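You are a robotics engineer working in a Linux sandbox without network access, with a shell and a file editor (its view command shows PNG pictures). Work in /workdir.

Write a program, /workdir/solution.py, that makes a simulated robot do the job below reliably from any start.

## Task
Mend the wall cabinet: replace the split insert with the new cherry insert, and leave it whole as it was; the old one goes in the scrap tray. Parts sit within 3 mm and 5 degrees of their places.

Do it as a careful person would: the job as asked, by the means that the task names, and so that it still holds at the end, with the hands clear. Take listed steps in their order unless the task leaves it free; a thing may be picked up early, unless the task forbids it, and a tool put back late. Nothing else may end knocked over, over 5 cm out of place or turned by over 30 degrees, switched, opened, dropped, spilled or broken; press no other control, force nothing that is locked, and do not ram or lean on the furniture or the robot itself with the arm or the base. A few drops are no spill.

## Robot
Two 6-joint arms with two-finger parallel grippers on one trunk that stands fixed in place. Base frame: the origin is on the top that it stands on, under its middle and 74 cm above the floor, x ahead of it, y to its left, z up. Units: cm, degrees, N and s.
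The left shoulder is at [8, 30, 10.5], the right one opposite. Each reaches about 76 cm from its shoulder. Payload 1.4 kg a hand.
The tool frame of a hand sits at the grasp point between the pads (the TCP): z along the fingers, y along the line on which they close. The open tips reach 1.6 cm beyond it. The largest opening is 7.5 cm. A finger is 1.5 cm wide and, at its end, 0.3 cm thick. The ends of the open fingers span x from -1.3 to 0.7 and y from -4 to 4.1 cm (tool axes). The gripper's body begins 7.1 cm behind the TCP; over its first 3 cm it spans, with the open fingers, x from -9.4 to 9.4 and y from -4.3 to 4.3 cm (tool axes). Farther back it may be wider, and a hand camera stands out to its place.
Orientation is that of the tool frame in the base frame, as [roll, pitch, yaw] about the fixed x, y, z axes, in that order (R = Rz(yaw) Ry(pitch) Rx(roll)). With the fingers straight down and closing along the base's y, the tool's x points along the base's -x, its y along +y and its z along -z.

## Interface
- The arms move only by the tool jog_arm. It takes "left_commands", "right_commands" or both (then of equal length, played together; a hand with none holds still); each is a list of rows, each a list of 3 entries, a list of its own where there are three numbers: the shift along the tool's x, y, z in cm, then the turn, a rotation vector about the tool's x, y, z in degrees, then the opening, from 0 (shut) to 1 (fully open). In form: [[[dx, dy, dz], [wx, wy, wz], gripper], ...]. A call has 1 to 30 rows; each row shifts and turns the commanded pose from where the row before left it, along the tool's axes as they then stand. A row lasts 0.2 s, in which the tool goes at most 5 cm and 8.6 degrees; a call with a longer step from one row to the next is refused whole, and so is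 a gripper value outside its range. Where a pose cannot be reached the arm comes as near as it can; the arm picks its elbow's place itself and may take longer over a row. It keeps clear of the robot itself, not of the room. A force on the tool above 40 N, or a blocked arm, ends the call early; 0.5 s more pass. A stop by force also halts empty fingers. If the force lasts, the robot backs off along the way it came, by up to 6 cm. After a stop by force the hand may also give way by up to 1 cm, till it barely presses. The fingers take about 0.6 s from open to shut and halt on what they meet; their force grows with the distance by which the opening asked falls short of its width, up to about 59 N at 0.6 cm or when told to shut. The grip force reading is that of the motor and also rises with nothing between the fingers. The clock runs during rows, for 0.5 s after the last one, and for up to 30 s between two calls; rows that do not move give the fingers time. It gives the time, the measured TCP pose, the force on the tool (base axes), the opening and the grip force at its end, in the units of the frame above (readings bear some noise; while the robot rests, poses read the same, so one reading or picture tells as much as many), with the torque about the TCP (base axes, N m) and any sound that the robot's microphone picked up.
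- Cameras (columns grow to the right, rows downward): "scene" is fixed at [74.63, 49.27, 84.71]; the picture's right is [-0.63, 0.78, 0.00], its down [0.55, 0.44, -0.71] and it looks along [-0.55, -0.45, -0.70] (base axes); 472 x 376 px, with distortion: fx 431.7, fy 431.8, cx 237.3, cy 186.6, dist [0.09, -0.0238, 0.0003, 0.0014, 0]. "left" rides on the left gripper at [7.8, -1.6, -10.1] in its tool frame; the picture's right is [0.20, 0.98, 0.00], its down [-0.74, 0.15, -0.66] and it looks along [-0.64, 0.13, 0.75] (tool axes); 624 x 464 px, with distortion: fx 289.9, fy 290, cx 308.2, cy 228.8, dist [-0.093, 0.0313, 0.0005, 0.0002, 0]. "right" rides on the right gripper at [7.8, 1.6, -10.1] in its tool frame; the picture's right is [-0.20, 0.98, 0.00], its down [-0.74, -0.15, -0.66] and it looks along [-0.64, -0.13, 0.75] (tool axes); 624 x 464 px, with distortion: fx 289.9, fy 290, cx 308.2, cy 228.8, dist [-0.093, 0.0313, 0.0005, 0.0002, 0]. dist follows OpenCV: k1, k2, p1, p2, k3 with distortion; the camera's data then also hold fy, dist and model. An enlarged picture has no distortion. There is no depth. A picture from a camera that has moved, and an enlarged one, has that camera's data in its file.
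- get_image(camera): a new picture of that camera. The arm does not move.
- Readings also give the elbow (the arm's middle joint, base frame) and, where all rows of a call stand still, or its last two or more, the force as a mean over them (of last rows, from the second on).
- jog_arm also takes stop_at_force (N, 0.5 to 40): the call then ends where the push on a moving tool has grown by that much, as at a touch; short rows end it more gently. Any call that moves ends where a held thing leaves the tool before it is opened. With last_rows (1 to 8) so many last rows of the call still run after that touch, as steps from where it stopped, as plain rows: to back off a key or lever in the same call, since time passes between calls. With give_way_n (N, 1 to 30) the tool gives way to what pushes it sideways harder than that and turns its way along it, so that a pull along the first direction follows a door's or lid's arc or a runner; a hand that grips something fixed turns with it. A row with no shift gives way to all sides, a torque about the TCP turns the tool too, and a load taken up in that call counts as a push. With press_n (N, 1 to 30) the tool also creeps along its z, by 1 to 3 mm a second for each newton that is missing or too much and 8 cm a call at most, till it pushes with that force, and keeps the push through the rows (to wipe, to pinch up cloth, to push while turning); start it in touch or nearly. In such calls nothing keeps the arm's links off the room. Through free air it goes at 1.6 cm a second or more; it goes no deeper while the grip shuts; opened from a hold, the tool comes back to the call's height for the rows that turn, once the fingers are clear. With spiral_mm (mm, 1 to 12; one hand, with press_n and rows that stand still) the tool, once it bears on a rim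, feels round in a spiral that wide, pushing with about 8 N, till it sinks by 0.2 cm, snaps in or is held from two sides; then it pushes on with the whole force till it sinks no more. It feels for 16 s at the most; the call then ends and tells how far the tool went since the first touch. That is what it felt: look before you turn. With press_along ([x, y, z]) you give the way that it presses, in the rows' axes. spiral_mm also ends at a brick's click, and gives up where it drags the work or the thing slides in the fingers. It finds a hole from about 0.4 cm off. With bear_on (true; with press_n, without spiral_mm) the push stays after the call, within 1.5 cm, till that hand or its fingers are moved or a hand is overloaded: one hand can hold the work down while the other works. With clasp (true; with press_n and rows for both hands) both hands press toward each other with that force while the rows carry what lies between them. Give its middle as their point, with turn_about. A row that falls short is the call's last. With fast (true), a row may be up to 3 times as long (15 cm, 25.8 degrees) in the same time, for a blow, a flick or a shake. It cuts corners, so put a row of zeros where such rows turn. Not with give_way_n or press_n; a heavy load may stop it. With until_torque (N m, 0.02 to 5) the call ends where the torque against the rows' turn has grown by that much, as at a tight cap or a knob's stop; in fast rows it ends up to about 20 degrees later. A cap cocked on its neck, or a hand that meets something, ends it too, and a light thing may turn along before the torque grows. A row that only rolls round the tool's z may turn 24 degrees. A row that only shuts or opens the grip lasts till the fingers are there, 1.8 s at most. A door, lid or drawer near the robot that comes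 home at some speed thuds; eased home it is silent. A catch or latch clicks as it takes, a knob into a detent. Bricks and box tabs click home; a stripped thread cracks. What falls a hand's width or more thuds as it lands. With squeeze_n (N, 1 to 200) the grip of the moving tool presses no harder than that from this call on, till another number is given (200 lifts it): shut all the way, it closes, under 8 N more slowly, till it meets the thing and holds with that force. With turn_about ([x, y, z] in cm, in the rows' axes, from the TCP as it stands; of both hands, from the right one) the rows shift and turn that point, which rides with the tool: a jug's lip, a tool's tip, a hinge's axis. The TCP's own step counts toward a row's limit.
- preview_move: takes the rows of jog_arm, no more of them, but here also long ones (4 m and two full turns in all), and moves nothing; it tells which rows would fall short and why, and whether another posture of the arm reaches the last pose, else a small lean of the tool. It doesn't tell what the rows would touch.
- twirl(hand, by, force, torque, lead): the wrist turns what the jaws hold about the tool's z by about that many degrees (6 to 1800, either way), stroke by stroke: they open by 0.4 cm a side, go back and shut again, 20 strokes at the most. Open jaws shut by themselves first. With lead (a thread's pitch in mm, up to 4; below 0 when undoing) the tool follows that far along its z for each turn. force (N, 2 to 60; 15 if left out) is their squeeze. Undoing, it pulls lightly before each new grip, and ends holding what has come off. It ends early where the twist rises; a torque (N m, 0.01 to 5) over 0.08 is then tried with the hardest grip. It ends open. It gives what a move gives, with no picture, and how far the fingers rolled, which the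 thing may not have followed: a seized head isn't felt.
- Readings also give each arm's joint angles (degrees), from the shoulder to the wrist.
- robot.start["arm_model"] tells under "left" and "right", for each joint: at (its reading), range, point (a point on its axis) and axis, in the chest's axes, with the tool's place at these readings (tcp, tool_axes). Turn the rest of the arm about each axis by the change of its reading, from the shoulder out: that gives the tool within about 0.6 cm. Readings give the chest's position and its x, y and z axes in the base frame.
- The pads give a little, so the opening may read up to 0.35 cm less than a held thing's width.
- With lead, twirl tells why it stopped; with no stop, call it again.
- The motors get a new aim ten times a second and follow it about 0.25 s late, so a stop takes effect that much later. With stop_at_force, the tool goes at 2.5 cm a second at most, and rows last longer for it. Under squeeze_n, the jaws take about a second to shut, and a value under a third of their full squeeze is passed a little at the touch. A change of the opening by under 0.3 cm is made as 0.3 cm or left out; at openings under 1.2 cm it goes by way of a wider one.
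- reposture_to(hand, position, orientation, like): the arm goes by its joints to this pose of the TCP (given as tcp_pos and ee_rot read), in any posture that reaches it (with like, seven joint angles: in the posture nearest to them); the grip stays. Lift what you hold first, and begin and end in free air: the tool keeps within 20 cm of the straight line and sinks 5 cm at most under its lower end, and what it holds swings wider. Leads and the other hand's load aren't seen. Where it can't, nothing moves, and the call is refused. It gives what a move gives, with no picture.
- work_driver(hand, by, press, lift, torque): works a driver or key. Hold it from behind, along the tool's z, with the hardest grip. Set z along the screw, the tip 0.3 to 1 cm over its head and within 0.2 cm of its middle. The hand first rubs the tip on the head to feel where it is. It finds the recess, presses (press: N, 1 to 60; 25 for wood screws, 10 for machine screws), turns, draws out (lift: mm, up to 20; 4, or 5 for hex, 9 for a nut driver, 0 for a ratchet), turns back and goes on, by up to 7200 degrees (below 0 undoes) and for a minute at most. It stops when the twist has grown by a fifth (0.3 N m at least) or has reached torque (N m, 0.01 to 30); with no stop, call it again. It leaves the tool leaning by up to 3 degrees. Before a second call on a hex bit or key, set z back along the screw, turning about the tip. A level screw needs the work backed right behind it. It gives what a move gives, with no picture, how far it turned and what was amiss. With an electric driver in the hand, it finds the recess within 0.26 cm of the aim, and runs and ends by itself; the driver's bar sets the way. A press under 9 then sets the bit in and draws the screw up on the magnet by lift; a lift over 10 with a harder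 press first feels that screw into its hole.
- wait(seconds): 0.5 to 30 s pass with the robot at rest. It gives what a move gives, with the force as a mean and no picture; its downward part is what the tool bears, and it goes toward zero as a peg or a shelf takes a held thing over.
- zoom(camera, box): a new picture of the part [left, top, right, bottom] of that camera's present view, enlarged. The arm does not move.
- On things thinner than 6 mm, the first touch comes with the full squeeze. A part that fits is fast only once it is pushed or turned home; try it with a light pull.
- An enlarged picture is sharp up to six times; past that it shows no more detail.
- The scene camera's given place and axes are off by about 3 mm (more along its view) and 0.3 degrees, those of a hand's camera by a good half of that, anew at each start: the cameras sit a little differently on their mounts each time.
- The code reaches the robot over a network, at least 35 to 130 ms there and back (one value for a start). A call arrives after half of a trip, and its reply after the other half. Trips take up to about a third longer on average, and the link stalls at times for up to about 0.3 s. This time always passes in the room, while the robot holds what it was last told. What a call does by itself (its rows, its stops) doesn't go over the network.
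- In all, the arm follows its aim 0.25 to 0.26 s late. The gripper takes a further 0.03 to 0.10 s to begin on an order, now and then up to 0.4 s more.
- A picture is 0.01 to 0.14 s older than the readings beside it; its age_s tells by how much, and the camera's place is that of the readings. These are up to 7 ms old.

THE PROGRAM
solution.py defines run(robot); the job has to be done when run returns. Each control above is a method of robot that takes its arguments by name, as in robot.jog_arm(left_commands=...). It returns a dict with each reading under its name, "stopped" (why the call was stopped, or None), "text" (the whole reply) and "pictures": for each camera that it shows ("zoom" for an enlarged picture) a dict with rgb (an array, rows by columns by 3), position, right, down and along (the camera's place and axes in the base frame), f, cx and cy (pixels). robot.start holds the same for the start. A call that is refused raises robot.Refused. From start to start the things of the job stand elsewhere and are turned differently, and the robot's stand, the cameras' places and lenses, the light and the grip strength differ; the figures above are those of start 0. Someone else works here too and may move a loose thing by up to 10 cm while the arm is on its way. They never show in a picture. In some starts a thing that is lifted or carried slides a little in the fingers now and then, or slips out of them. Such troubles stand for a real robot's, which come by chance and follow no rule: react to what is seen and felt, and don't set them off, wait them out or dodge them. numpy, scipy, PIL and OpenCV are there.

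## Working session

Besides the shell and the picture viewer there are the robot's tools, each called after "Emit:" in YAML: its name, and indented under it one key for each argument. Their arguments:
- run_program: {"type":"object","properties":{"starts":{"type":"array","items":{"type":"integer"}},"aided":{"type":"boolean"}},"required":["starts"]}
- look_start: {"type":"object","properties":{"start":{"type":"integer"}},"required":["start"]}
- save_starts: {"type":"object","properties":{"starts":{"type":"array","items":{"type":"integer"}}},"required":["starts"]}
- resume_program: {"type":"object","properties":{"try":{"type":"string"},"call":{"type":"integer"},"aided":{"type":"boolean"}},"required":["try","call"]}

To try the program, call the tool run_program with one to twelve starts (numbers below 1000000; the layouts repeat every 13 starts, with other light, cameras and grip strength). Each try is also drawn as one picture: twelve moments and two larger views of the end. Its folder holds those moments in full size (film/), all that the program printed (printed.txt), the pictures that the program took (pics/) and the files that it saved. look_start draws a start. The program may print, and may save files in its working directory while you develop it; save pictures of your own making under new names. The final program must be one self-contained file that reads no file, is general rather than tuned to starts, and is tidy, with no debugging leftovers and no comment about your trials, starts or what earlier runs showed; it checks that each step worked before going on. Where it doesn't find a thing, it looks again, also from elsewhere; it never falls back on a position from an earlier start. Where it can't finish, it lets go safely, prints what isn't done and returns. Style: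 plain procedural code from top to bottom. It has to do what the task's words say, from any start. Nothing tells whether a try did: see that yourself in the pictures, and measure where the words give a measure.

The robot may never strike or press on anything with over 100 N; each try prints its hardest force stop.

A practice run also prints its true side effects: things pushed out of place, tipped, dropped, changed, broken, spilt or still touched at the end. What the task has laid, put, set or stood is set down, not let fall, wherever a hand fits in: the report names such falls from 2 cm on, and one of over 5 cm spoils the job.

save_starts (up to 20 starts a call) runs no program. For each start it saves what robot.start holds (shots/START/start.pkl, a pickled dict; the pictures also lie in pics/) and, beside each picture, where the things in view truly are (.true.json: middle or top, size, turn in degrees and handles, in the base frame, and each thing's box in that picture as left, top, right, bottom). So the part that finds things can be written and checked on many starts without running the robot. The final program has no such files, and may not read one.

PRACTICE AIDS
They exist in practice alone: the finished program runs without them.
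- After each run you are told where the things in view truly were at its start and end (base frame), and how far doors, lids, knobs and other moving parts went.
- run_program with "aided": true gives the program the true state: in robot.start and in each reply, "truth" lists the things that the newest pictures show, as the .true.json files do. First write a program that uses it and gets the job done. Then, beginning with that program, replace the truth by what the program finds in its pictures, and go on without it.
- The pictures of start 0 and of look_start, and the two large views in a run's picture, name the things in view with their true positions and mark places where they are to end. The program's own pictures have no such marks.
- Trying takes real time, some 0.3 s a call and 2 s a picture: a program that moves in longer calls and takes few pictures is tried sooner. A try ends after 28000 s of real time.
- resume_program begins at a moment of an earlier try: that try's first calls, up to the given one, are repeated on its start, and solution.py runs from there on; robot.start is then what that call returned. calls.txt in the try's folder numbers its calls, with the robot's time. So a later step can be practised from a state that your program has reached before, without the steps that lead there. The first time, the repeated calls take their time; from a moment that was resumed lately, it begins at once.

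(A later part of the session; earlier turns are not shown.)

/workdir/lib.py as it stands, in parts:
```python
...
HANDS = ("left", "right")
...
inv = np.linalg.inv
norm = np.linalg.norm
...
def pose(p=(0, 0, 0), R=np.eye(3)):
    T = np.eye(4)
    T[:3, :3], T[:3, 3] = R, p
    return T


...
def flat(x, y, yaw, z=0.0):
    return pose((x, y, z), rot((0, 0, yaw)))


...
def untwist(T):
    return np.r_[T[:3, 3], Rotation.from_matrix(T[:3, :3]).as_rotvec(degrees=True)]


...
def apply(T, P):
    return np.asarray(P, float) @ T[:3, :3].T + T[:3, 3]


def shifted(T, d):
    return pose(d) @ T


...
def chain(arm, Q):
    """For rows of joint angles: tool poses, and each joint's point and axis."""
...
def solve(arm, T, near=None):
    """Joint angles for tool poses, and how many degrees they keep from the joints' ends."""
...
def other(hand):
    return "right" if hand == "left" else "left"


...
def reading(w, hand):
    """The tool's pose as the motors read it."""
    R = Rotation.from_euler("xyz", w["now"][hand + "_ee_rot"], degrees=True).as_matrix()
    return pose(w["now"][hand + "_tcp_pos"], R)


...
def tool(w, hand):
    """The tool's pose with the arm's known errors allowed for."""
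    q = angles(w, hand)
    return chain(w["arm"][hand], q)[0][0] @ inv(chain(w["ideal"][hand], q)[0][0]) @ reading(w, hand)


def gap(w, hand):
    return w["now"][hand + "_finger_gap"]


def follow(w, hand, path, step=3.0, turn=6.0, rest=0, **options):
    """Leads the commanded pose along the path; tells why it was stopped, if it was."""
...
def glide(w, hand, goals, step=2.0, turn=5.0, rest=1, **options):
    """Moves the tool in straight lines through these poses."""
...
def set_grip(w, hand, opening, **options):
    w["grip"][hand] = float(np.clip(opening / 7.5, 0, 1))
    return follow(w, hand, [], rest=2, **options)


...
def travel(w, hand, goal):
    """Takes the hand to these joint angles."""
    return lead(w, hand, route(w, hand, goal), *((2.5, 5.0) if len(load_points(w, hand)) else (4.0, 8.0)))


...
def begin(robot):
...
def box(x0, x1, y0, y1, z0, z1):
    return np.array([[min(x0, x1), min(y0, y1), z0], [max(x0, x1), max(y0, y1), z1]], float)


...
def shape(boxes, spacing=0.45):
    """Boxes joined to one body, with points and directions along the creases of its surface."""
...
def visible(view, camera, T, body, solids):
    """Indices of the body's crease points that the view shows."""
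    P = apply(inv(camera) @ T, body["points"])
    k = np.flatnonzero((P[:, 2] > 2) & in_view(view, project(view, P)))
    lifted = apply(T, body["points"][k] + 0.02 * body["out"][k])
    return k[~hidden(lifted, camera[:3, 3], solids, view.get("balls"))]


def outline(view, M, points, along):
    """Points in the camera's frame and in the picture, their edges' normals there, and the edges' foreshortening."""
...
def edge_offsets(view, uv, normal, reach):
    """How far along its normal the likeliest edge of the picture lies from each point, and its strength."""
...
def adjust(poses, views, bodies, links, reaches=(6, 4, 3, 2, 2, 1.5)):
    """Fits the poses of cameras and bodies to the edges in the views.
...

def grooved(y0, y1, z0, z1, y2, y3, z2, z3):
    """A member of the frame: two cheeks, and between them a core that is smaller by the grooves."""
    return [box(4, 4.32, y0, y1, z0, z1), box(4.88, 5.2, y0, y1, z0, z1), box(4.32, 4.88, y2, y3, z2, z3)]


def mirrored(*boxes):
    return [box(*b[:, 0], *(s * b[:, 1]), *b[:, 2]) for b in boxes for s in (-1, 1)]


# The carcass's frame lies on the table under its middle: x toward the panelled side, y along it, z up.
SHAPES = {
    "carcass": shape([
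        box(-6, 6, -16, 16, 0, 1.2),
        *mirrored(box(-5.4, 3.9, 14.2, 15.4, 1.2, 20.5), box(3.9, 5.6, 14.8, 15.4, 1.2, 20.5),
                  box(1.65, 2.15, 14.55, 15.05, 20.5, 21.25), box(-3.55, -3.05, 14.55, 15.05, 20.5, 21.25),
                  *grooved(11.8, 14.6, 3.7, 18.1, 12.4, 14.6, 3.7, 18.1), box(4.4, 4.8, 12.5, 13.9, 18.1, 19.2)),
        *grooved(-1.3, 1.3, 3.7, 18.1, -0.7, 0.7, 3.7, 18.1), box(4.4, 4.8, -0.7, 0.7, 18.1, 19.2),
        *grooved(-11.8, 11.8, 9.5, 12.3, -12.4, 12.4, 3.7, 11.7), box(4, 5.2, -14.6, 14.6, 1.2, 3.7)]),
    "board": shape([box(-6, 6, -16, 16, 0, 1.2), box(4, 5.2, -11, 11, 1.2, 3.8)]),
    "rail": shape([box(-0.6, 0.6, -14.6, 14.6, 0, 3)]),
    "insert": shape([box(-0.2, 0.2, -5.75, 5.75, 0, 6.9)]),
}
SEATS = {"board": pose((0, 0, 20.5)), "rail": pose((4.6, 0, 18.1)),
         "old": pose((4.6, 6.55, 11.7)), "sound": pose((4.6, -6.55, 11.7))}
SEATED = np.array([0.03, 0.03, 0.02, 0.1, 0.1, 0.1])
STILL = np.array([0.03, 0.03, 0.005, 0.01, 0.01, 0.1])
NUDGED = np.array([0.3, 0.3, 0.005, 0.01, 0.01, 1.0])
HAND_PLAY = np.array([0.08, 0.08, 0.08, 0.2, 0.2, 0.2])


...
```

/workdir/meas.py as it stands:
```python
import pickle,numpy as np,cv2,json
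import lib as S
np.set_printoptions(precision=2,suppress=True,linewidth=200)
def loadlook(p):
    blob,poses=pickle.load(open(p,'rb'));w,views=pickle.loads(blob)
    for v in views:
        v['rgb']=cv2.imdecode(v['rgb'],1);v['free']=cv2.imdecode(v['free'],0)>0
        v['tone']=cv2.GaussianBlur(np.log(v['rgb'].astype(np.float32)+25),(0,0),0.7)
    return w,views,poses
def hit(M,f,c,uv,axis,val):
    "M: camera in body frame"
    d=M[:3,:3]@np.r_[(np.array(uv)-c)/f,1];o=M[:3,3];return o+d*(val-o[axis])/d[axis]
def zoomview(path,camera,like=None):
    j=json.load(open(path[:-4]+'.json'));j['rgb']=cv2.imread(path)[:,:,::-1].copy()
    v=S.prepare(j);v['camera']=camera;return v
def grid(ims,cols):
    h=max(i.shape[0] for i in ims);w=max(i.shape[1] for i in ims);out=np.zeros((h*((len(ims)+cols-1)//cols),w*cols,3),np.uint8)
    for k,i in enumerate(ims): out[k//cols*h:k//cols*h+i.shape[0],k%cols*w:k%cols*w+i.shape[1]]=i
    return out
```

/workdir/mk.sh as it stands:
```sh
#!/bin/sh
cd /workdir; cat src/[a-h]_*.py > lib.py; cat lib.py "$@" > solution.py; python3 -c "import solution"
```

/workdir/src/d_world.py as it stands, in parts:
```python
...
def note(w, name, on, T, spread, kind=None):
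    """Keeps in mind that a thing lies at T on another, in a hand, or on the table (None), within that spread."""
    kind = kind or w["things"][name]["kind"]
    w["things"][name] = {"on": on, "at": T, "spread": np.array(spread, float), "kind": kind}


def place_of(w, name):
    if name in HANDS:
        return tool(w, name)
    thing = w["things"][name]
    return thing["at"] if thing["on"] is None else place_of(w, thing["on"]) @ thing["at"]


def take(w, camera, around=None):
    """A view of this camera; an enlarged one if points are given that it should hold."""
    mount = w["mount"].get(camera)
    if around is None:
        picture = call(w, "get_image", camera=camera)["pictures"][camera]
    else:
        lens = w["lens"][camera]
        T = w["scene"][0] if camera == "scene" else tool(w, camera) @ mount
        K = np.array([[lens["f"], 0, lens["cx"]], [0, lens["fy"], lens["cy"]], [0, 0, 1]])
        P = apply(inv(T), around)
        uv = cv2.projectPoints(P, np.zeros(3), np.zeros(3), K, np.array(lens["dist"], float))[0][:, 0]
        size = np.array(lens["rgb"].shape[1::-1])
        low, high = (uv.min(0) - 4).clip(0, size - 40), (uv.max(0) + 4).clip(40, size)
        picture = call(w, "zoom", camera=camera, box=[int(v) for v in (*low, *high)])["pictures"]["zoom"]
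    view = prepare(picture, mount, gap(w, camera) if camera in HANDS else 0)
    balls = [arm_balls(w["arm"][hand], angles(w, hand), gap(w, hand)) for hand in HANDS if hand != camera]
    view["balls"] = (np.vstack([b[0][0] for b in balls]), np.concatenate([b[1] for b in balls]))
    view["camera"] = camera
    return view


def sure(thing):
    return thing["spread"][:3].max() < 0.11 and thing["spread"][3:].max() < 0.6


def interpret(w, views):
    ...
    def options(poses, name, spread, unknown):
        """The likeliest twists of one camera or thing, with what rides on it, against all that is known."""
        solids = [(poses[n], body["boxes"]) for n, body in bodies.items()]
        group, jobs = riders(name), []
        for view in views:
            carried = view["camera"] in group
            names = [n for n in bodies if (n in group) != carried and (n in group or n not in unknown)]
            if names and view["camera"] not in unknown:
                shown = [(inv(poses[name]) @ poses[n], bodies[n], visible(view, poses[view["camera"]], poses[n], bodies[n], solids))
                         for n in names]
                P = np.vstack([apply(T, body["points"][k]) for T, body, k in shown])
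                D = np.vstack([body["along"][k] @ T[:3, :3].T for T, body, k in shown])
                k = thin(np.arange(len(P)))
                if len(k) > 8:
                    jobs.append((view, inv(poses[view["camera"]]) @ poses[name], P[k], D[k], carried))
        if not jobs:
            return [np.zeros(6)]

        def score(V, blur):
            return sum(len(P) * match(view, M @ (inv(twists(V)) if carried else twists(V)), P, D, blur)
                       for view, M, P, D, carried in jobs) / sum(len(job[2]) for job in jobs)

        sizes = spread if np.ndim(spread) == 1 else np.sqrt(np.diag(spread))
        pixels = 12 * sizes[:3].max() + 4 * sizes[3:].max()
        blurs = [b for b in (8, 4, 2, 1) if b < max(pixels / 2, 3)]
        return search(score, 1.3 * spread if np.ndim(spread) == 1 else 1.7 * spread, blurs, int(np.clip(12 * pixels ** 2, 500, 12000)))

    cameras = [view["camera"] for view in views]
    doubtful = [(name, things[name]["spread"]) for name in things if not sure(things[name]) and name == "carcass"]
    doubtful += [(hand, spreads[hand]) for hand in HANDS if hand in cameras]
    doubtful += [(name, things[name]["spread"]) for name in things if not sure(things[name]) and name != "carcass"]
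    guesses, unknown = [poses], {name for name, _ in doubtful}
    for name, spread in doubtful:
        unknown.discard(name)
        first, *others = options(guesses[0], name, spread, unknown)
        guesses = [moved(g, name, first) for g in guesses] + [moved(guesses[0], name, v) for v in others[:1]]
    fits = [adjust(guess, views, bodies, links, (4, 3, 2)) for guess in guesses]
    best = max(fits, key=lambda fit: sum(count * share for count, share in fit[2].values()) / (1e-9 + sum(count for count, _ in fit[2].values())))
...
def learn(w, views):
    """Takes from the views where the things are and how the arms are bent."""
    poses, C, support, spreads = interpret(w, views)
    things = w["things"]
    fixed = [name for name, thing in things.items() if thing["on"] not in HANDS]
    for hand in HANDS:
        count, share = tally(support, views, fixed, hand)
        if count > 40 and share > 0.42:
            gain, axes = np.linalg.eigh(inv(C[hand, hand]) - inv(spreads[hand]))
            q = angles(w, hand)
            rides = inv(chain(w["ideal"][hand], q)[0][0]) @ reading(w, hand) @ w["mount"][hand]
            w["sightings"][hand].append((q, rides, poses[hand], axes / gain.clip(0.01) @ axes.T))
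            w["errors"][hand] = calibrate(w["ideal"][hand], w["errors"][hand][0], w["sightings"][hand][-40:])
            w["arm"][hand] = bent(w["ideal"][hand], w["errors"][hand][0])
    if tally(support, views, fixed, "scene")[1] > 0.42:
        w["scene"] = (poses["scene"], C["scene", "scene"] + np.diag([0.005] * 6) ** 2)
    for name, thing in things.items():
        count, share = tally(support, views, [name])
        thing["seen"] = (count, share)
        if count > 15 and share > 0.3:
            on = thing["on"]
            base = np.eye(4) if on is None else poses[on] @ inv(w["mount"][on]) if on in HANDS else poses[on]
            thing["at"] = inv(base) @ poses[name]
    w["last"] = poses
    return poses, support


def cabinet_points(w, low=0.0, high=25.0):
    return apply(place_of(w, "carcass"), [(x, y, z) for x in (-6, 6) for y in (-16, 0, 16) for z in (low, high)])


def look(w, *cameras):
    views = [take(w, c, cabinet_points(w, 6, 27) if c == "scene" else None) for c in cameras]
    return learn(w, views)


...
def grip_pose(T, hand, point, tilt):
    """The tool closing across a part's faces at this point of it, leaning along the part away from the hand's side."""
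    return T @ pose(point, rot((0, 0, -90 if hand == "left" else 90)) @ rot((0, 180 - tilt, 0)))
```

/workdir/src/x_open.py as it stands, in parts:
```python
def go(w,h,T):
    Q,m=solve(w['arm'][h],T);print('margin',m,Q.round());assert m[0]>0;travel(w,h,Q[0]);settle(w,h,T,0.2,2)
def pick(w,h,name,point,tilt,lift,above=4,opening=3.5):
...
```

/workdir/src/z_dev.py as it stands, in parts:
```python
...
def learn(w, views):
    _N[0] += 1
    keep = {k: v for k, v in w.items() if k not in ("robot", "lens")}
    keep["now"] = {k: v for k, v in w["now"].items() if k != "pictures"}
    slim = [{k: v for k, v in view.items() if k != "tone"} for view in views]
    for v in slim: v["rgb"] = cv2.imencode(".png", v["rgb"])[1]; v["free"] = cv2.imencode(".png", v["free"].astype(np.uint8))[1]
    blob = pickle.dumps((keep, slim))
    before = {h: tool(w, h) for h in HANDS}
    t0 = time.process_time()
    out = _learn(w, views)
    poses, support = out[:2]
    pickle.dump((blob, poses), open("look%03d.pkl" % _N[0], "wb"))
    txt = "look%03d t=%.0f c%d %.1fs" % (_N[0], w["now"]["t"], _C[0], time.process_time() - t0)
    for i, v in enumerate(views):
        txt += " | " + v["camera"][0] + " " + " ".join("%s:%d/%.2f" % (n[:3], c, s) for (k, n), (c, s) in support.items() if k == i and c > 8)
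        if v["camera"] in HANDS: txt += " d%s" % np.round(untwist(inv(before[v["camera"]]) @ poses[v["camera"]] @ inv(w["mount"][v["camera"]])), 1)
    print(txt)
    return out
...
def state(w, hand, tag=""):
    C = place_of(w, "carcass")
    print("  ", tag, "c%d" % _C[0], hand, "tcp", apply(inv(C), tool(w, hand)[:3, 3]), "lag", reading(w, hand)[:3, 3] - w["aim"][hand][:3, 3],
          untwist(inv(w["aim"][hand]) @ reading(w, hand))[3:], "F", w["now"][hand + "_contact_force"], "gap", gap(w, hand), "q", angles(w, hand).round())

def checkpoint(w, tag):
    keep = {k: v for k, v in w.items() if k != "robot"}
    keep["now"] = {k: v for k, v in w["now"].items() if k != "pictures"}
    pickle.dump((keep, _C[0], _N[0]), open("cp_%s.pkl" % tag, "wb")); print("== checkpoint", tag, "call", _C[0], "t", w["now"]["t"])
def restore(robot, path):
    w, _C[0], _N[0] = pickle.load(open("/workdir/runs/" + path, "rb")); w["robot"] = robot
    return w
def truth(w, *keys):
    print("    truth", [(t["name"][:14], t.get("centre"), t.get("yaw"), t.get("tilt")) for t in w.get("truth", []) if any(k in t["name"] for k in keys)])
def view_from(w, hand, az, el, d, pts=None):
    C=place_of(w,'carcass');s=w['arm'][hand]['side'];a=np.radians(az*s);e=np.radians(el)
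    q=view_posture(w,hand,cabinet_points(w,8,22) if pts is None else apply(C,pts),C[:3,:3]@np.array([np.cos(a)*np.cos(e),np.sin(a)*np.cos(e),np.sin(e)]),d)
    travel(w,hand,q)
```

View /workdir/v/m.png

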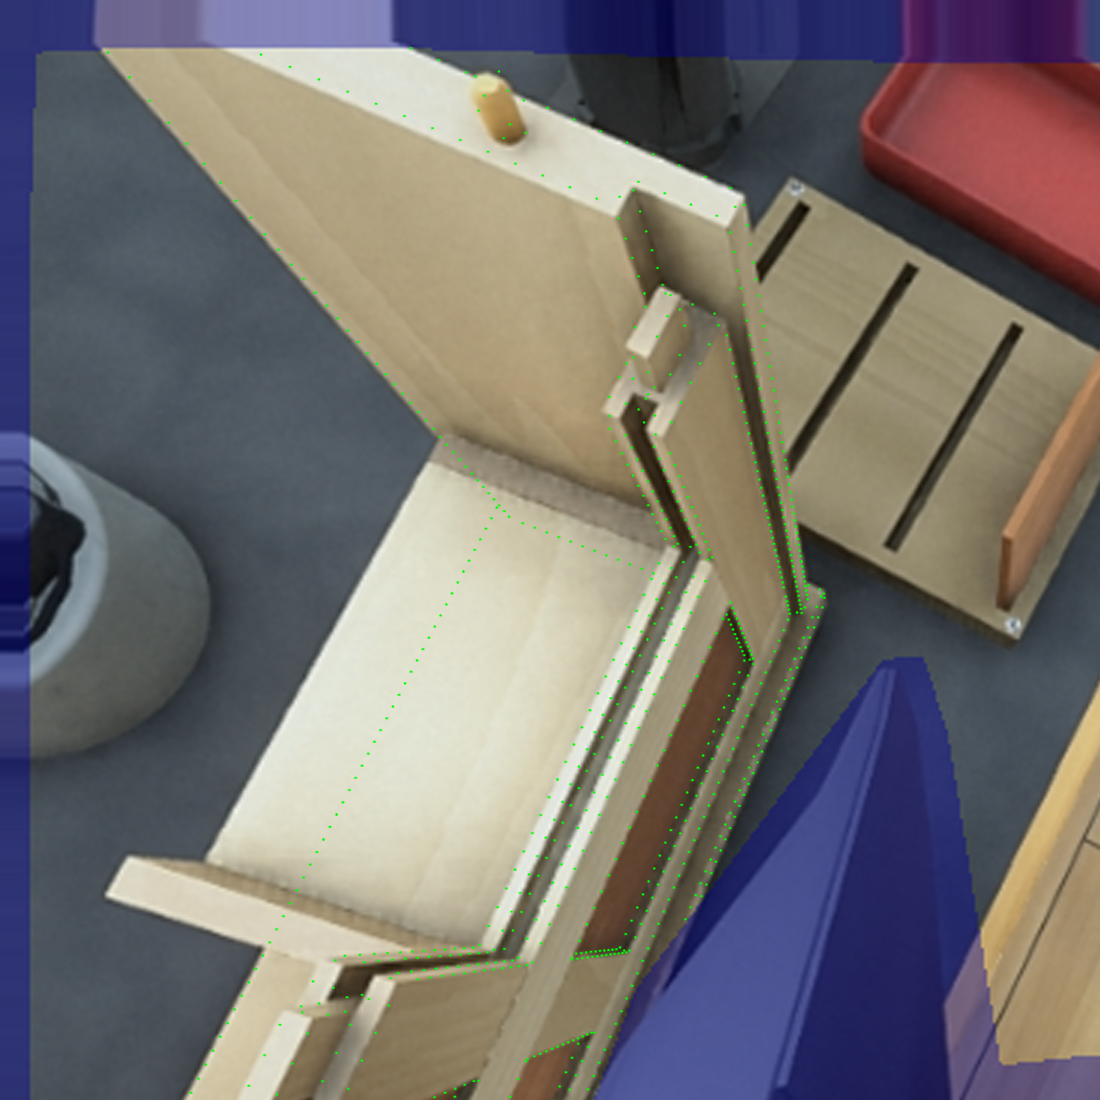

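```bash
cd /workdir; python3 - <<'E'
from meas import *
w,views,poses=loadlook('runs/011_start13/look015.pkl')
v=views[0];M=S.inv(poses['carcass'])@poses['right']
for uv in ((428,463),(210,858),(127,857),(105,894)): print(hit(M,v['f'],v['c'],(np.array(uv)+.5)/3-.5,0,-4.6))
print('rack');M=poses['right']
for z in (1.2,1.5,1.8):
  print(z,[hit(M,v['f'],v['c'],(np.array(uv)+.5)/3-.5,2,z)[:2] for uv in ((793,179),(1015,636),(805,205),(912,266),(890,549),(1018,326),(1003,608))])
E
python3 - <<'E'
p='/workdir/src/d_world.py';s=open(p).read()
a=s.index('# The carcass\'s frame');b=s.index('SEATED =')
s=s[:a]+'''# The carcass's frame lies on the table under its middle: x toward the panelled side, y along it, z up.
SHAPES = {
    "carcass": shape([
        box(-6, 6, -16, 16, 0, 1.2), box(-4.6, 3.4, -0.6, 0.6, 1.2, 10.6), box(-4.6, 3.4, 0.6, 14.2, 5.4, 6.5),
        *mirrored(box(-5.4, 3.9, 14.2, 15.4, 1.2, 20.5), box(3.9, 5.6, 14.8, 15.4, 1.2, 20.5),
                  box(1.65, 2.15, 14.55, 15.05, 20.5, 21.25), box(-3.55, -3.05, 14.55, 15.05, 20.5, 21.25)),
        box(4, 5.2, -14.6, 14.6, 1.2, 3.7), box(4, 5.2, -1.3, 1.3, 3.7, 9.5), box(4.4, 4.8, -12.3, 12.3, 3.7, 9.5),
        box(4, 4.32, -11.8, 11.8, 9.5, 12.3), box(4.88, 5.2, -11.8, 11.8, 9.5, 12.3), box(4.32, 4.88, -11.8, 11.8, 9.5, 11.7)]),
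    "stile": shape([box(-0.6, -0.28, -1.4, 1.4, 0, 14.4), box(0.28, 0.6, -1.4, 1.4, 0, 14.4),
                    box(-0.28, 0.28, -0.8, 1.4, 0, 14.4), box(-0.2, 0.2, -0.7, 0.7, 14.4, 15.5)]),
    "muntin": shape([box(-0.6, -0.28, -1.3, 1.3, 0, 5.8), box(0.28, 0.6, -1.3, 1.3, 0, 5.8),
                     box(-0.28, 0.28, -0.7, 0.7, 0, 5.8), box(-0.2, 0.2, -0.7, 0.7, 5.8, 6.9)], 0.3),
    "board": shape([box(-6, 6, -16, 16, 0, 1.2), box(4, 5.2, -11, 11, 1.2, 3.8)]),
    "rail": shape([box(-0.6, 0.6, -14.6, 14.6, 0, 3)]),
    "insert": shape([box(-0.2, 0.2, -5.75, 5.75, 0, 6.9)]),
}
SEATS = {"board": pose((0, 0, 20.5)), "rail": pose((4.6, 0, 18.1)), "muntin": pose((4.6, 0, 12.3)),
         "left stile": flat(4.6, 13.2, 0, 3.7), "right stile": flat(4.6, -13.2, 180, 3.7),
         "old": pose((4.6, 6.55, 11.7)), "sound": pose((4.6, -6.55, 11.7))}
'''+s[b:]
a=s.index('def grooved');b=s.index('def mirrored');s=s[:a]+s[b:]
open(p,'w').write(s)
E
cd /workdir; ./mk.sh
cat > fitdims.py <<'E'
from meas import *
from lib import *
import glob,sys
KIND={'left stile':'stile','right stile':'stile','muntin':'muntin'}
def data():
    Z={('011_start13',12):[('left',101),('left',102),('right',103),('right',104)],('011_start13',14):[('right',124),('right',125)],('011_start13',15):[('right',132),('right',133)],('011_start13',16):[('right',138),('right',139)],('007_start0',8):[('left',65),('scene',63),('scene',64)]}
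    for run,ks in (('011_start13',(1,2,3,5,6,7,8,9,10,11,12,13,14,15,16)),('007_start0',(1,2,3,5,8))):
        for k in ks:
            w,views,poses=loadlook('runs/%s/look%03d.pkl'%(run,k))
            if run[:3]=='011': views=[v for v in views if v['camera']!='scene']
            for c,z in Z.get((run,k),[]):
                v=zoomview('runs/%s/pics/%03d_zoom.png'%(run,z),c);v['wide']=2 if c!='scene' else 1.5;v['balls']=[u for u in views if u['camera']==c][0]['balls'];views.append(v)
            kinds={n:t['kind'] for n,t in w['things'].items()};kinds.update(KIND)
            links=[(None,n,T,[.002]*6 if n=='carcass' else [.2]*3+[.7]*3) for n,T in poses.items()]
            for n in KIND: poses[n]=poses['carcass']@SEATS[n];links.append(('carcass',n,SEATS[n],[.03,.03,.005,.3,.3,2]))
            for n,t in w['things'].items():
                if t['on']=='carcass': links.append(('carcass',n,SEATS[n],[.04,.04,.02,.2,.4,.3]))
            yield views,poses,kinds,links
D=list(data())
BOX={k:s['boxes'].copy() for k,s in SHAPES.items()}
def key(k,a,v): return (k,a,round(abs(v) if (a==1 and k!='stile') or (a==0 and k not in('carcass','board')) else v,3))
KEYS=sorted({key(k,a,v) for k,B in BOX.items() for a in range(3) for v in B[:,:,a].ravel()});IDX={k:i for i,k in enumerate(KEYS)};x=np.zeros(len(KEYS))
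BASE={k:dict(s) for k,s in SHAPES.items()};DEP={}
for k,s in BASE.items():
    A=np.zeros((len(s['points']),3,len(KEYS)))
    for i,(p,al) in enumerate(zip(s['points'],s['along'])):
        for a in range(3):
            if al[a]==0:
                kk=key(k,a,p[a]);A[i,a,IDX[kk]]=np.sign(p[a]) if kk[2]==round(abs(p[a]),3) and p[a]<0 and ((a==1 and k!='stile') or (a==0 and k not in('carcass','board'))) else 1
    DEP[k]=A
prior=np.full(len(KEYS),.3)
for kk in [('carcass',0,-6),('carcass',0,6),('carcass',1,16),('carcass',2,0),('board',0,6),('board',0,-6),('board',1,16),('board',2,0),('rail',2,0),('insert',2,0),('stile',2,0),('muntin',2,0),('stile',1,1.4)]: prior[IDX[kk]]=.004
for it in range(4):
    cur={}
    for k,s in BASE.items():
        B=BOX[k].copy()
        for idx in np.ndindex(B.shape):
            v=B[idx];kk=key(k,idx[2],v);B[idx]=v+x[IDX[kk]]*(-1 if v<0 and kk[2]>0 else 1)
        cur[k]=dict(s,points=s['points']+DEP[k]@x,boxes=B)
    HH=np.diag(prior**-2.);gg=x/prior**2;tot=[0,0]
    for n_,(views,poses,kinds,links) in enumerate(D):
        bodies={n:cur[k] for n,k in kinds.items()}
        P,C,sup=adjust(poses,views,bodies,links,(3,2,1.5) if it==0 else (2,1.5));poses.update(P)
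        tot[0]+=sum(c for c,s in sup.values());tot[1]+=sum(c*s for c,s in sup.values())
        names=list(P);at={n:slice(6*k,6*k+6) for k,n in enumerate(names)};Cf=np.block([[C[a,b] for b in names] for a in names])
        Hx=np.zeros((len(x),len(x)));Hxp=np.zeros((len(x),len(Cf)));gx=np.zeros(len(x));solids=[(P[n],b['boxes']) for n,b in bodies.items()]
        for v in views:
            wide=v.get('wide',1)
            for n,b in bodies.items():
                k=visible(v,P[v['camera']],P[n],b,solids)
                if len(k)<4: continue
                M=inv(P[v['camera']])@P[n];Pc,uv,normal,scale=outline(v,M,b['points'][k],b['along'][k]);reach=(3,2,1.5,1.5)[it]
                off,st=edge_offsets(v,uv,normal,reach*wide);W=np.minimum(.45*scale/4,1.5)*np.where(b['convex'][k],1,.4)*st**2/(st**2+.06**2)/(1+(off/(.3*reach*wide))**2)**2/(1.2*wide)**2
                G=np.c_[normal,-(normal*Pc[:,:2]).sum(1)/Pc[:,2]]*(v['f']/Pc[:,2:]);J=np.zeros((len(k),len(Cf)))
                J[:,at[v['camera']]]=-np.c_[G,np.radians(np.cross(Pc,G))];J[:,at[n]]=np.c_[G@M[:3,:3],np.radians(np.cross(b['points'][k],G@M[:3,:3]))]
                Jx=np.einsum('ni,nik->nk',G@M[:3,:3],DEP[kinds[n]][k]);Hx+=Jx.T@(Jx*W[:,None]);Hxp+=Jx.T@(J*W[:,None]);gx+=Jx.T@(W*-off)
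        Hs=Hx-Hxp@Cf@Hxp.T*.9;HH+=Hs;gg+=gx
    x=x-np.linalg.solve(HH,gg);print(it,tot[1]/tot[0])
sd=np.sqrt(np.diag(inv(HH)))
for k in BOX:
    for a in range(3): print(k,'xyz'[a],' '.join('%g>%.3f(%.3f)'%(kk[2],kk[2]+x[i],sd[i]) for kk,i in IDX.items() if kk[:2]==(k,a)))
E
time python3 fitdims.py
```

```text
[-4.6  12.9   7.91]
[-4.6   0.66  7.95]
[-4.6   0.49 10.5 ]
[-4.6  -0.42 10.52]
rack
1.2 [array([12.92, 29.  ]), array([29.93, 15.81]), array([13.91, 28.2 ]), array([18.9 , 28.21]), array([23.96, 16.54]), array([23.95, 28.23]), array([28.99, 16.62])]
1.5 [array([13.07, 28.76]), array([29.93, 15.7 ]), array([14.05, 27.97]), array([19.  , 27.98]), array([24.01, 16.42]), array([24., 28.]), array([28.99, 16.5 ])]
1.8 [array([13.23, 28.53]), array([29.93, 15.58]), array([14.19, 27.74]), array([19.1 , 27.75]), array([24.06, 16.3 ]), array([24.06, 27.77]), array([29.  , 16.37])]
0 0.7180365291561098
1 0.7066078943868763
2 0.7330413162385473
3 0.7374032840797528
carcass x -6>-6.000(0.004) -5.4>-5.411(0.010) -4.6>-4.594(0.019) -3.55>-3.554(0.075) -3.05>-3.071(0.047) 1.65>1.657(0.049) 2.15>2.116(0.036) 3.4>3.433(0.017) 3.9>3.948(0.009) 4>3.992(0.008) 4.32>4.338(0.008) 4.4>4.440(0.092) 4.8>4.851(0.012) 4.88>4.859(0.006) 5.2>5.190(0.005) 5.6>5.590(0.005) 6>5.998(0.003)
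carcass y 0.6>0.515(0.009) 1.3>1.343(0.013) 11.8>11.776(0.014) 12.3>12.300(0.300) 14.2>14.101(0.009) 14.55>14.561(0.027) 14.6>14.604(0.045) 14.8>14.762(0.008) 15.05>15.027(0.034) 15.4>15.418(0.006) 16>16.003(0.004)
carcass z 0>0.000(0.004) 1.2>1.368(0.012) 3.7>3.732(0.012) 5.4>5.156(0.101) 6.5>6.508(0.064) 9.5>9.424(0.010) 10.6>10.589(0.019) 11.7>11.709(0.043) 12.3>12.283(0.009) 20.5>20.460(0.008) 21.25>21.240(0.019)
stile x 0.2>0.203(0.006) 0.28>0.252(0.006) 0.6>0.585(0.004)
stile y -1.4>-1.390(0.008) -0.8>-0.788(0.043) -0.7>-0.662(0.028) 0.7>0.752(0.017) 1.4>1.401(0.004)
stile z 0>0.000(0.004) 14.4>14.444(0.011) 15.5>15.530(0.015)
muntin x 0.2>0.212(0.003) 0.28>0.260(0.004) 0.6>0.597(0.003)
muntin y 0.7>0.702(0.004) 1.3>1.302(0.003)
muntin z 0>-0.000(0.004) 5.8>5.820(0.009) 6.9>6.916(0.010)
board x -6>-6.000(0.004) 4>4.005(0.006) 5.2>5.213(0.005) 6>6.000(0.004)
board y 11>10.954(0.011) 16>16.000(0.004)
board z 0>0.002(0.003) 1.2>1.198(0.004) 3.8>3.779(0.005)
rail x 0.6>0.581(0.004)
rail y 14.6>14.707(0.032)
rail z 0>0.001(0.004) 3>2.970(0.008)
insert x 0.2>0.200(0.005)
insert y 5.75>5.828(0.011)
insert z 0>-0.000(0.004) 6.9>6.565(0.014)
real	0m21.846s
user	0m38.901s
sys	0m0.526s
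```

```bash
cd /workdir; python3 - <<'E'
p='/workdir/src/d_world.py';s=open(p).read()
a=s.index('    "carcass": shape([');b=s.index('    "board": shape')
s=s[:a]+'''    "carcass": shape([
        box(-6, 6, -16, 16, 0, 1.35), box(-4.6, 3.4, -0.5, 0.5, 1.35, 10.6), box(-4.6, 3.4, 0.5, 13.8, 7, 7.95),
        *mirrored(box(-5.4, 3.95, 14.1, 15.4, 1.35, 20.48), box(3.95, 5.6, 14.75, 15.4, 1.35, 20.48),
                  box(1.65, 2.15, 14.55, 15.05, 20.48, 21.25), box(-3.55, -3.05, 14.55, 15.05, 20.48, 21.25)),
        box(4, 5.2, -14.6, 14.6, 1.35, 3.7), box(4, 5.2, -1.3, 1.3, 3.7, 9.45), box(4.4, 4.8, -12.3, 12.3, 3.7, 9.45),
        box(4, 4.35, -11.8, 11.8, 9.45, 12.3), box(4.85, 5.2, -11.8, 11.8, 9.45, 12.3),
        box(4.35, 4.85, -11.8, 11.8, 9.45, 11.7)]),
    "stile": shape([box(-0.6, -0.25, -1.4, 1.4, 0, 14.4), box(0.25, 0.6, -1.4, 1.4, 0, 14.4),
                    box(-0.25, 0.25, -0.8, 1.4, 0, 14.4), box(-0.2, 0.2, -0.66, 0.74, 14.4, 15.5)]),
    "muntin": shape([box(-0.6, -0.25, -1.3, 1.3, 0, 5.8), box(0.25, 0.6, -1.3, 1.3, 0, 5.8),
                     box(-0.25, 0.25, -0.7, 0.7, 0, 5.8), box(-0.2, 0.2, -0.7, 0.7, 5.8, 6.9)], 0.3),
'''+s[b:]
open(p,'w').write(s)
E
cat > src/x_fric.py <<'E'

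def run(robot):
    w=begin(robot)
    C=flat(18,-3,0)
    for h,pt in (('left',(4.6,6.5,26)),('right',(4.6,0,26))):
        arm=w['ideal'][h];q=solve(arm,grip_pose(C,h,pt,42))[0][0]
        if h=='right': travel(w,'left',np.array([0,0,90,70,90,0.]))
        travel(w,h,q);c=0;print(h,q)
        for d in [1.5,.3,.1]+[-.15]*6+[-1,.15,.15,.15,.15,.15,.15,0,1]:
            c+=d;follow(w,h,chain(arm,q+c)[0],rest=1)
            m=solve(arm,reading(w,h),q)[0][0];print('%5.2f'%c,(m-q).round(2),(q+c-m).round(2))
E
./mk.sh src/z_dev.py src/x_fric.py
```

```text
(no output)
```

Emit:
run_program:
  starts: [26]

```text
start 26: the program ran to its end; ended at 49 s after 39 calls; force stops 0; side effects: none; picture: runs/012_start26/film.png
truly, at the start (base frame, cm): wall cabinet carcass middle [18.6, -2.9, 10.7], turned 97.0 degrees; long rail middle [23.2, -2.4, 2.2], turned 97.0 degrees; long rail middle [23.2, -2.4, 19.6], turned 97.0 degrees; tenoned rail middle [23.2, -2.4, 10.9], turned 97.0 degrees; long stile middle [24.8, -15.5, 10.9], turned -83.0 degrees; short muntin middle [23.2, -2.4, 6.6], turned 97.0 degrees; long stile middle [21.6, 10.7, 10.9], turned 97.0 degrees; short muntin middle [23.2, -2.4, 15.2], turned 97.0 degrees; cherry insert middle [24.0, -8.9, 6.5], turned 97.0 degrees; cherry insert middle [22.4, 4.1, 6.5], turned 97.0 degrees; cherry insert middle [24.0, -8.9, 15.1], turned 97.0 degrees; cherry insert middle [29.0, 22.2, 3.7], turned 90.0 degrees; cabinet top board middle [18.6, -2.9, 22.4], turned 97.0 degrees; split insert middle [22.4, 4.1, 15.1], turned 97.0 degrees; scrap tray top [21.7, 36.5, 0.4], turned 90.0 degrees; scrap tray middle [21.7, 36.5, 1.1], turned 90.0 degrees
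truly, at the end (base frame, cm): wall cabinet carcass middle [15.5, -2.1, 10.7], turned 97.0 degrees; long rail middle [20.1, -1.5, 2.2], turned 97.0 degrees; long rail middle [20.1, -1.5, 19.6], turned 97.0 degrees; tenoned rail middle [20.1, -1.5, 10.9], turned 97.0 degrees; long stile middle [21.7, -14.6, 10.9], turned -83.0 degrees; short muntin middle [20.1, -1.5, 6.6], turned 97.0 degrees; short muntin middle [20.1, -1.5, 15.2], turned 97.0 degrees; cherry insert middle [20.9, -8.0, 6.5], turned 97.0 degrees; cherry insert middle [19.3, 5.0, 6.5], turned 97.0 degrees; cherry insert middle [20.9, -8.0, 15.1], turned 97.0 degrees; cherry insert middle [29.0, 22.2, 3.7], turned 90.0 degrees; cabinet top board middle [15.5, -2.0, 22.4], turned 97.0 degrees; split insert middle [19.3, 5.0, 15.1], turned 97.0 degrees; scrap tray top [21.7, 36.5, 0.4], turned 90.0 degrees; scrap tray middle [21.7, 36.5, 1.1], turned 90.0 degrees; duster middle [15.0, 63.9, 1.9], its own corners [[3.6, 60.3, 0.1], [13.1, 63.7, 0.1], [24.8, 75.0, 0.1], [16.6, 56.1, 0.1]], 27% lying open
85]
 1.45 [ 0.82  0.62  0.38 -1.97  4.13  0.75] [ 0.63  0.83  1.07  3.42 -2.68  0.7 ]
 1.30 [ 0.82  0.59  0.4  -2.01  4.18  0.83] [ 0.48  0.71  0.9   3.31 -2.88  0.47]
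 1.15 [ 0.8   0.62  0.36 -1.98  4.17  0.82] [ 0.35  0.53  0.79  3.13 -3.02  0.33]
 1.00 [ 0.61  0.65  0.38 -1.95  3.45  0.29] [ 0.39  0.35  0.62  2.95 -2.45  0.71]
 0.00 [-0.26  0.49  0.05 -2.13  2.6  -0.5 ] [ 0.26 -0.49 -0.05  2.13 -2.6   0.5 ]
 0.15 [-0.23  0.6  -0.04 -2.03  2.65 -0.45] [ 0.38 -0.45  0.19  2.18 -2.5   0.6 ]
 0.30 [-0.23  0.56  0.02 -2.05  2.65 -0.45] [ 0.53 -0.26  0.28  2.35 -2.35  0.75]
 0.45 [-0.18  0.61 -0.04 -2.    2.76 -0.52] [ 0.63 -0.16  0.49  2.45 -2.31  0.97]
 0.60 [-0.03  0.48  0.09 -2.17  3.22 -0.05] [ 0.63  0.12  0.51  2.77 -2.62  0.65]
 0.75 [-0.1   0.38  0.26 -2.32  3.15 -0.13] [ 0.85  0.37  0.49  3.07 -2.4   0.88]
 0.90 [ 0.04  0.42  0.18 -2.25  3.29 -0.05] [ 0.86  0.48  0.72  3.15 -2.39  0.95]
 0.90 [ 0.06  0.41  0.2  -2.25  3.3  -0.04] [ 0.84  0.49  0.7   3.15 -2.4   0.94]
 1.90 [ 0.88  0.39  0.35 -2.42  4.39  1.01] [ 1.02  1.51  1.55  4.32 -2.49  0.89]
right [ 49.07  -7.87  86.31  67.32  64.   -32.8 ]
 1.50 [ 0.77  0.42 -0.39 -2.12  3.23  1.14] [ 0.73  1.08  1.89  3.62 -1.73  0.36]
 1.80 [1.74 1.57 1.65 0.6  2.61 1.83] [ 0.06  0.23  0.15  1.2  -0.81 -0.03]
 1.90 [1.7  1.78 1.6  1.6  2.56 1.7 ] [ 0.2   0.12  0.3   0.3  -0.66  0.2 ]
 1.75 [1.72 1.92 1.55 1.81 2.47 1.69] [ 0.03 -0.17  0.2  -0.06 -0.72  0.06]
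 1.60 [1.59 1.77 1.68 1.53 1.98 1.68] [ 0.01 -0.17 -0.08  0.07 -0.38 -0.08]
 1.45 [1.6  1.74 1.61 1.63 1.98 1.68] [-0.15 -0.29 -0.16 -0.18 -0.53 -0.23]
 1.30 [1.56 1.54 1.56 1.42 1.39 1.32] [-0.26 -0.24 -0.26 -0.12 -0.09 -0.02]
 1.15 [1.34 1.49 1.24 1.48 1.29 1.25] [-0.19 -0.34 -0.09 -0.33 -0.14 -0.1 ]
 1.00 [1.27 1.34 0.96 1.3  1.28 1.2 ] [-0.27 -0.34  0.04 -0.3  -0.28 -0.2 ]
 0.00 [-0.03  0.26  0.44  0.05  0.05  0.1 ] [ 0.03 -0.26 -0.44 -0.05 -0.05 -0.1 ]
 0.15 [0.08 0.23 0.35 0.06 0.03 0.08] [ 0.07 -0.08 -0.2   0.09  0.12  0.07]
 0.30 [0.13 0.38 0.36 0.25 0.08 0.12] [ 0.17 -0.08 -0.06  0.05  0.22  0.18]
 0.45 [0.25 0.47 0.36 0.27 0.11 0.16] [ 0.2  -0.02  0.09  0.18  0.34  0.29]
 0.60 [0.28 0.68 0.28 0.56 0.25 0.46] [ 0.32 -0.08  0.32  0.04  0.35  0.14]
 0.75 [0.7  0.71 0.46 0.73 0.8  0.63] [ 0.05  0.04  0.29  0.02 -0.05  0.12]
 0.90 [0.78 0.93 0.87 0.84 0.86 0.71] [ 0.12 -0.03  0.03  0.06  0.04  0.19]
 0.90 [0.79 0.94 0.86 0.83 0.87 0.72] [ 0.11 -0.04  0.04  0.07  0.03  0.18]
 1.90 [1.7  1.59 1.96 1.7  1.78 1.59] [ 0.2   0.31 -0.06  0.2   0.12  0.31]
```

```bash
cd /workdir; python3 - <<'E'
p='/workdir/src/d_world.py';s=open(p).read()
s=s.replace('''    view["camera"] = camera
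    return view''','''    view["camera"] = camera
    if around is not None:
        view["wide"] = max(1.0, view["f"] / P[:, 2].mean() / 20)
    return view''')
s=s.replace('''            if names and view["camera"] not in unknown:''','''            if names and view["camera"] not in unknown and view.get("wide", 1) < 1.3:''')
s=s.replace('''    doubtful += [(hand, spreads[hand]) for hand in HANDS if hand in cameras]''','''    doubtful += [(c, spreads[c]) for c in spreads if c in cameras and (c in HANDS or spreads[c][0, 0] > 0.01)]''')
s=s.replace('''    return thing["spread"][:3].max() < 0.11 and thing["spread"][3:].max() < 0.6''','''    return thing["spread"][:3].max() < 0.11''')
s=s.replace('''            base = np.eye(4) if on is None else poses[on] @ inv(w["mount"][on]) if on in HANDS else poses[on]
''','''            base = np.eye(4) if on is None else tool(w, on) if on in HANDS else poses[on]
''')
s=s.replace('''    views = [take(w, c, cabinet_points(w, 6, 27) if c == "scene" else None) for c in cameras]
''','''    views = [take(w, *c) if type(c) is tuple else take(w, c, cabinet_points(w, 6, 27) if c == "scene" else None) for c in cameras]
''')
s=s.replace('''SEATED =''','''PLAY = {"stile": (0.03, 0.03, 0.005, 0.2, 0.3, 1.5), "muntin": (0.03, 0.03, 0.005, 0.5, 0.5, 1.5)}
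SEATED =''')
open(p,'w').write(s)
p='src/z_dev.py';s=open(p).read()
s=s.replace('''w["robot"] = robot
''','''w["robot"] = robot
    print("resumed off by", [untwist(inv(reading(w, h)) @ reading({"now": robot.start}, h)) for h in HANDS], [gap(w, h) - gap({"now": robot.start}, h) for h in HANDS]); w["now"] = robot.start
''').replace('(n[:3], c, s)','(n[:3] if " " not in n else n[0]+"st", c, s)')
open(p,'w').write(s)
s=open('src/x_open.py').read()
s=s[:s.index('def run')]+'''
def cube(T,p,r): return apply(T,np.array(p)+np.array([(x,y,z) for x in(-1,1) for y in(-1,1) for z in(-1,1)])*r)
def slot(w):
    a=apply(place_of(w,'muntin'),(0,.7,5.8));b=apply(place_of(w,'left stile'),(0,-.8,14.4));c=(a+b)/2
    return flat(c[0],c[1],np.degrees(np.arctan2(*(b-a)[1::-1]))-90,11.7)
def seat(w,name): return slot(w) if name in('old','new') else place_of(w,'carcass')@SEATS[name]
def peer(w,h,name):
    C=place_of(w,'carcass');o=other(h)
    if name in('old','new'): look(w,h,o,'scene',(o,cube(C,(4.6,1,18.5),(1,2.5,2.5))),(o,cube(C,(4.6,12.5,18.5),(1,2.5,2.5))),(h,cube(C,(4.6,1,18.5),(2,3,3))))
    else: look(w,h,o,'scene',(o,cube(C,(4.6,-9,20),(2,7,3))),(o,cube(C,(2,13,20),(4,3,3))))
def off(w,name,T): return untwist(inv(T)@w['last'][name])
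def servo(w,h,name,rel,n=4,tol=.06):
    for k in range(n):
        peer(w,h,name);T=seat(w,name)@rel;d=off(w,name,T);print('   servo',d)
        L=SHAPES[w['things'][name]['kind']]['bounds'][1,1]
        if abs(d[0])+np.radians(abs(d[5]))*L<tol and abs(d[1])<tol*1.3 and abs(d[2])<.15: return
        if k<n-1: glide(w,h,[T@inv(w['last'][name])@tool(w,h)],.5)
def fit(w,h,name,high,low):
    G=seat(w,name)@pose((0,0,high+1.5))@inv(w['things'][name]['at'])
    if norm(tool(w,h)[:3,3]-G[:3,3])>5: go(w,h,G)
    else: glide(w,h,[G])
    w['things'][name]['spread']=np.array([.15,.5,.7,3,.7,.7])
    servo(w,h,name,pose((0,0,high+.4)),2,.15);w['things'][name]['spread']=np.array([.1,.1,.1,.4,.4,.4])
    servo(w,h,name,pose((0,0,low+.25)))
    for z in ([low-1,0] if low>3 else [0]):
        G=shifted(tool(w,h),(0,0,z-off(w,name,seat(w,name))[2]));glide(w,h,[G],.3 if z or low<3 else .8);state(w,h,'down');peer(w,h,name);d=off(w,name,seat(w,name));print('   after',d)
        if d[2]>z+.4: return False
    follow(w,h,[shifted(reading(w,h),(0,0,-.3))],.3,1);set_grip(w,h,3.5);note(w,name,'carcass',SEATS[name],[.1,.1,.1,.3,.3,.3]);glide(w,h,[shifted(tool(w,h),(0,0,4.5))]);peer(w,h,name);print('   final',off(w,name,seat(w,name)))
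    truth(w,'carcass','split','long rail','board')
    return True
def run(robot):
    w=restore(robot,'011_start13/cp_out.pkl')
    for n,k in(('muntin','muntin'),('left stile','stile'),('right stile','stile')): note(w,n,'carcass',SEATS[n],PLAY[k],k)
    top=[(4.6,y,z) for y in (-1,15) for z in (16,23)]
    view_from(w,'right',25,35,24,top)
    for k in range(3):
        if fit(w,'left','old',7.5,6.4): break
    else: return
    view_from(w,'left',45,15,32);look(w,'left')
    checkpoint(w,'in')
    h='right'
    pick(w,h,'rail',(0,0,1.7),35,4.5);checkpoint(w,'rail')
    for k in range(3):
        if fit(w,h,'rail',2.4,1.1): break
    else: return
    pick(w,h,'board',(4.6,0,2.75),42,4);checkpoint(w,'board')
    for k in range(3):
        if fit(w,h,'board',1.2,.8): break
'''
open('src/x_two.py','w').write(s)
E
./mk.sh src/z_dev.py src/x_two.py
```

```text
(no output)
```

Emit:
resume_program:
  try: "011_start13"
  call: 100
  aided: true

```text
start 13: the program ran to its end; ended at 488 s after 201 calls; force stops 0; side effects: none; picture: runs/013_start13/film.png
truly, at the start (base frame, cm): wall cabinet carcass middle [18.6, -2.9, 10.7], turned 97.0 degrees; long rail middle [23.2, -2.4, 2.2], turned 97.0 degrees; long rail middle [23.2, -2.4, 19.6], turned 97.0 degrees; tenoned rail middle [23.2, -2.4, 10.9], turned 97.0 degrees; long stile middle [24.8, -15.5, 10.9], turned -83.0 degrees; short muntin middle [23.2, -2.4, 6.6], turned 97.0 degrees; long stile middle [21.6, 10.7, 10.9], turned 97.0 degrees; short muntin middle [23.2, -2.4, 15.2], turned 97.0 degrees; cherry insert middle [24.0, -8.9, 6.5], turned 97.0 degrees; cherry insert middle [22.4, 4.1, 6.5], turned 97.0 degrees; cherry insert middle [24.0, -8.9, 15.1], turned 97.0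 degrees; cherry insert middle [29.0, 22.2, 3.7], turned 90.0 degrees; cabinet top board middle [18.6, -2.9, 22.4], turned 97.0 degrees; split insert middle [22.4, 4.1, 15.1], turned 97.0 degrees; scrap tray top [21.7, 36.5, 0.4], turned 90.0 degrees; scrap tray middle [21.7, 36.5, 1.1], turned 90.0 degrees
truly, at the end (base frame, cm): wall cabinet carcass middle [18.6, -3.0, 10.7], turned 97.0 degrees; long rail middle [23.2, -2.4, 2.2], turned 97.0 degrees; long rail middle [23.2, -2.4, 19.6], turned 97.0 degrees; tenoned rail middle [23.2, -2.4, 10.9], turned 97.0 degrees; long stile middle [24.8, -15.5, 10.9], turned -81.0 degrees; short muntin middle [23.2, -2.4, 6.6], turned 97.0 degrees; long stile middle [21.6, 10.7, 10.9], turned 96.0 degrees; short muntin middle [23.2, -2.4, 15.2], turned 97.0 degrees; cherry insert middle [23.9, -8.9, 6.5], turned 97.0 degrees; cherry insert middle [22.4, 4.1, 6.5], turned 97.0 degrees; cherry insert middle [24.0, -8.9, 15.1], turned 97.0 degrees; cherry insert middle [28.6, 22.1, 3.7], turned 90.0 degrees; cabinet top board middle [18.7, -2.9, 22.4], turned 97.0 degrees; split insert middle [22.4, 4.0, 15.1], turned 97.0 degrees; scrap tray middle [21.7, 36.5, 1.1], turned 90.0 degrees
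   0.   0.1  0.1  0. ] | l car:140/0.72 boa:165/0.46 rai:76/0.96 lst:19/0.97 d[ 0.  -0.   0.   0.1  0.1  0. ]
   servo [-0.17 -0.02 -0.05 -0.07  0.22 -0.19]
look040 t=470 c281 2.5s | r boa:111/0.85 d[-0.   0.   0.  -0.1  0.   0. ] | l car:526/0.73 boa:217/0.68 rai:153/0.94 mun:71/0.70 lst:31/0.94 rst:55/0.92 d[-0.  -0.   0.   0.   0.1  0. ] | s car:592/0.90 boa:362/0.78 rai:71/0.96 mun:40/0.92 lst:22/0.96 rst:44/0.90 | l car:204/0.85 boa:181/0.90 rai:184/0.96 mun:46/0.97 rst:60/0.95 d[-0.  -0.   0.   0.   0.1  0. ] | l car:144/0.74 boa:163/0.65 rai:76/0.93 lst:19/0.97 d[-0.  -0.   0.   0.   0.1  0. ]
   servo [-0.06 -0.03 -0.02 -0.04 -0.29  0.33]
look041 t=474 c287 2.5s | r boa:111/0.85 d[ 0.   0.   0.  -0.1  0.   0. ] | l car:527/0.74 boa:217/0.66 rai:153/0.94 mun:71/0.70 lst:31/0.95 rst:55/0.92 d[ 0.  -0.   0.   0.   0.1  0. ] | s car:592/0.91 boa:360/0.78 rai:72/0.95 mun:39/0.92 lst:22/0.96 rst:44/0.90 | l car:207/0.84 boa:181/0.90 rai:184/0.96 mun:46/0.97 rst:60/0.94 d[ 0.  -0.   0.   0.   0.1  0. ] | l car:143/0.74 boa:160/0.67 rai:76/0.98 lst:19/0.97 d[ 0.  -0.   0.   0.   0.1  0. ]
   servo [-0.04  0.02  0.02  0.05 -0.22  0.1 ]
   down c288 right tcp [ 4.59  0.39 23.39] lag [ 0.16 -0.44 -1.06] [-0.38  2.77  0.89] F [0.9, 0.5, -0.2] gap 1.16 q [ 46.  -6.  90.  65.  58. -43.]
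look042 t=479 c293 2.6s | r boa:111/0.85 d[ 0.   0.   0.  -0.1 -0.   0. ] | l car:468/0.74 boa:255/0.70 rai:51/0.94 mun:74/0.70 lst:32/0.94 rst:57/0.91 d[-0. -0. -0. -0. -0.  0.] | s car:581/0.91 boa:360/0.77 rai:70/0.95 mun:41/0.94 lst:20/0.97 rst:45/0.89 | l car:186/0.90 boa:250/0.73 rai:63/0.98 mun:55/0.96 rst:64/0.95 d[-0. -0. -0. -0. -0.  0.] | l car:64/0.64 boa:193/0.68 rai:24/0.97 lst:22/0.95 d[-0. -0. -0. -0. -0.  0.]
   after [ 0.05  0.08  0.05 -0.09  0.01  0.03]
look043 t=487 c301 2.8s | r boa:169/0.83 d[-0.   0.  -0.   0.  -0.1  0.1] | l car:468/0.74 boa:274/0.63 rai:49/0.93 mun:74/0.69 lst:32/0.93 rst:56/0.92 d[-0. -0. -0.  0.  0.  0.] | s car:582/0.90 boa:408/0.81 rai:70/0.95 mun:40/0.94 lst:19/0.97 rst:44/0.90 | l car:180/0.90 boa:280/0.76 rai:61/0.98 mun:52/0.97 rst:61/0.94 d[-0. -0. -0.  0.  0.  0.] | l car:64/0.65 boa:193/0.64 rai:24/0.98 lst:22/0.96 d[-0. -0. -0.  0.  0.  0.]
   final [ 0.06  0.07  0.03 -0.03  0.02  0.01]
    truth [('wall cabinet c', [18.6, -3.0, 10.7], 97.0, 0), ('long rail', [23.2, -2.4, 2.2], 97.0, 0), ('long rail', [23.2, -2.4, 19.6], 97.0, 180), ('cabinet top bo', [18.7, -2.9, 22.4], 97.0, 0), ('split insert', [22.4, 4.0, 15.1], 97.0, 0)]
```

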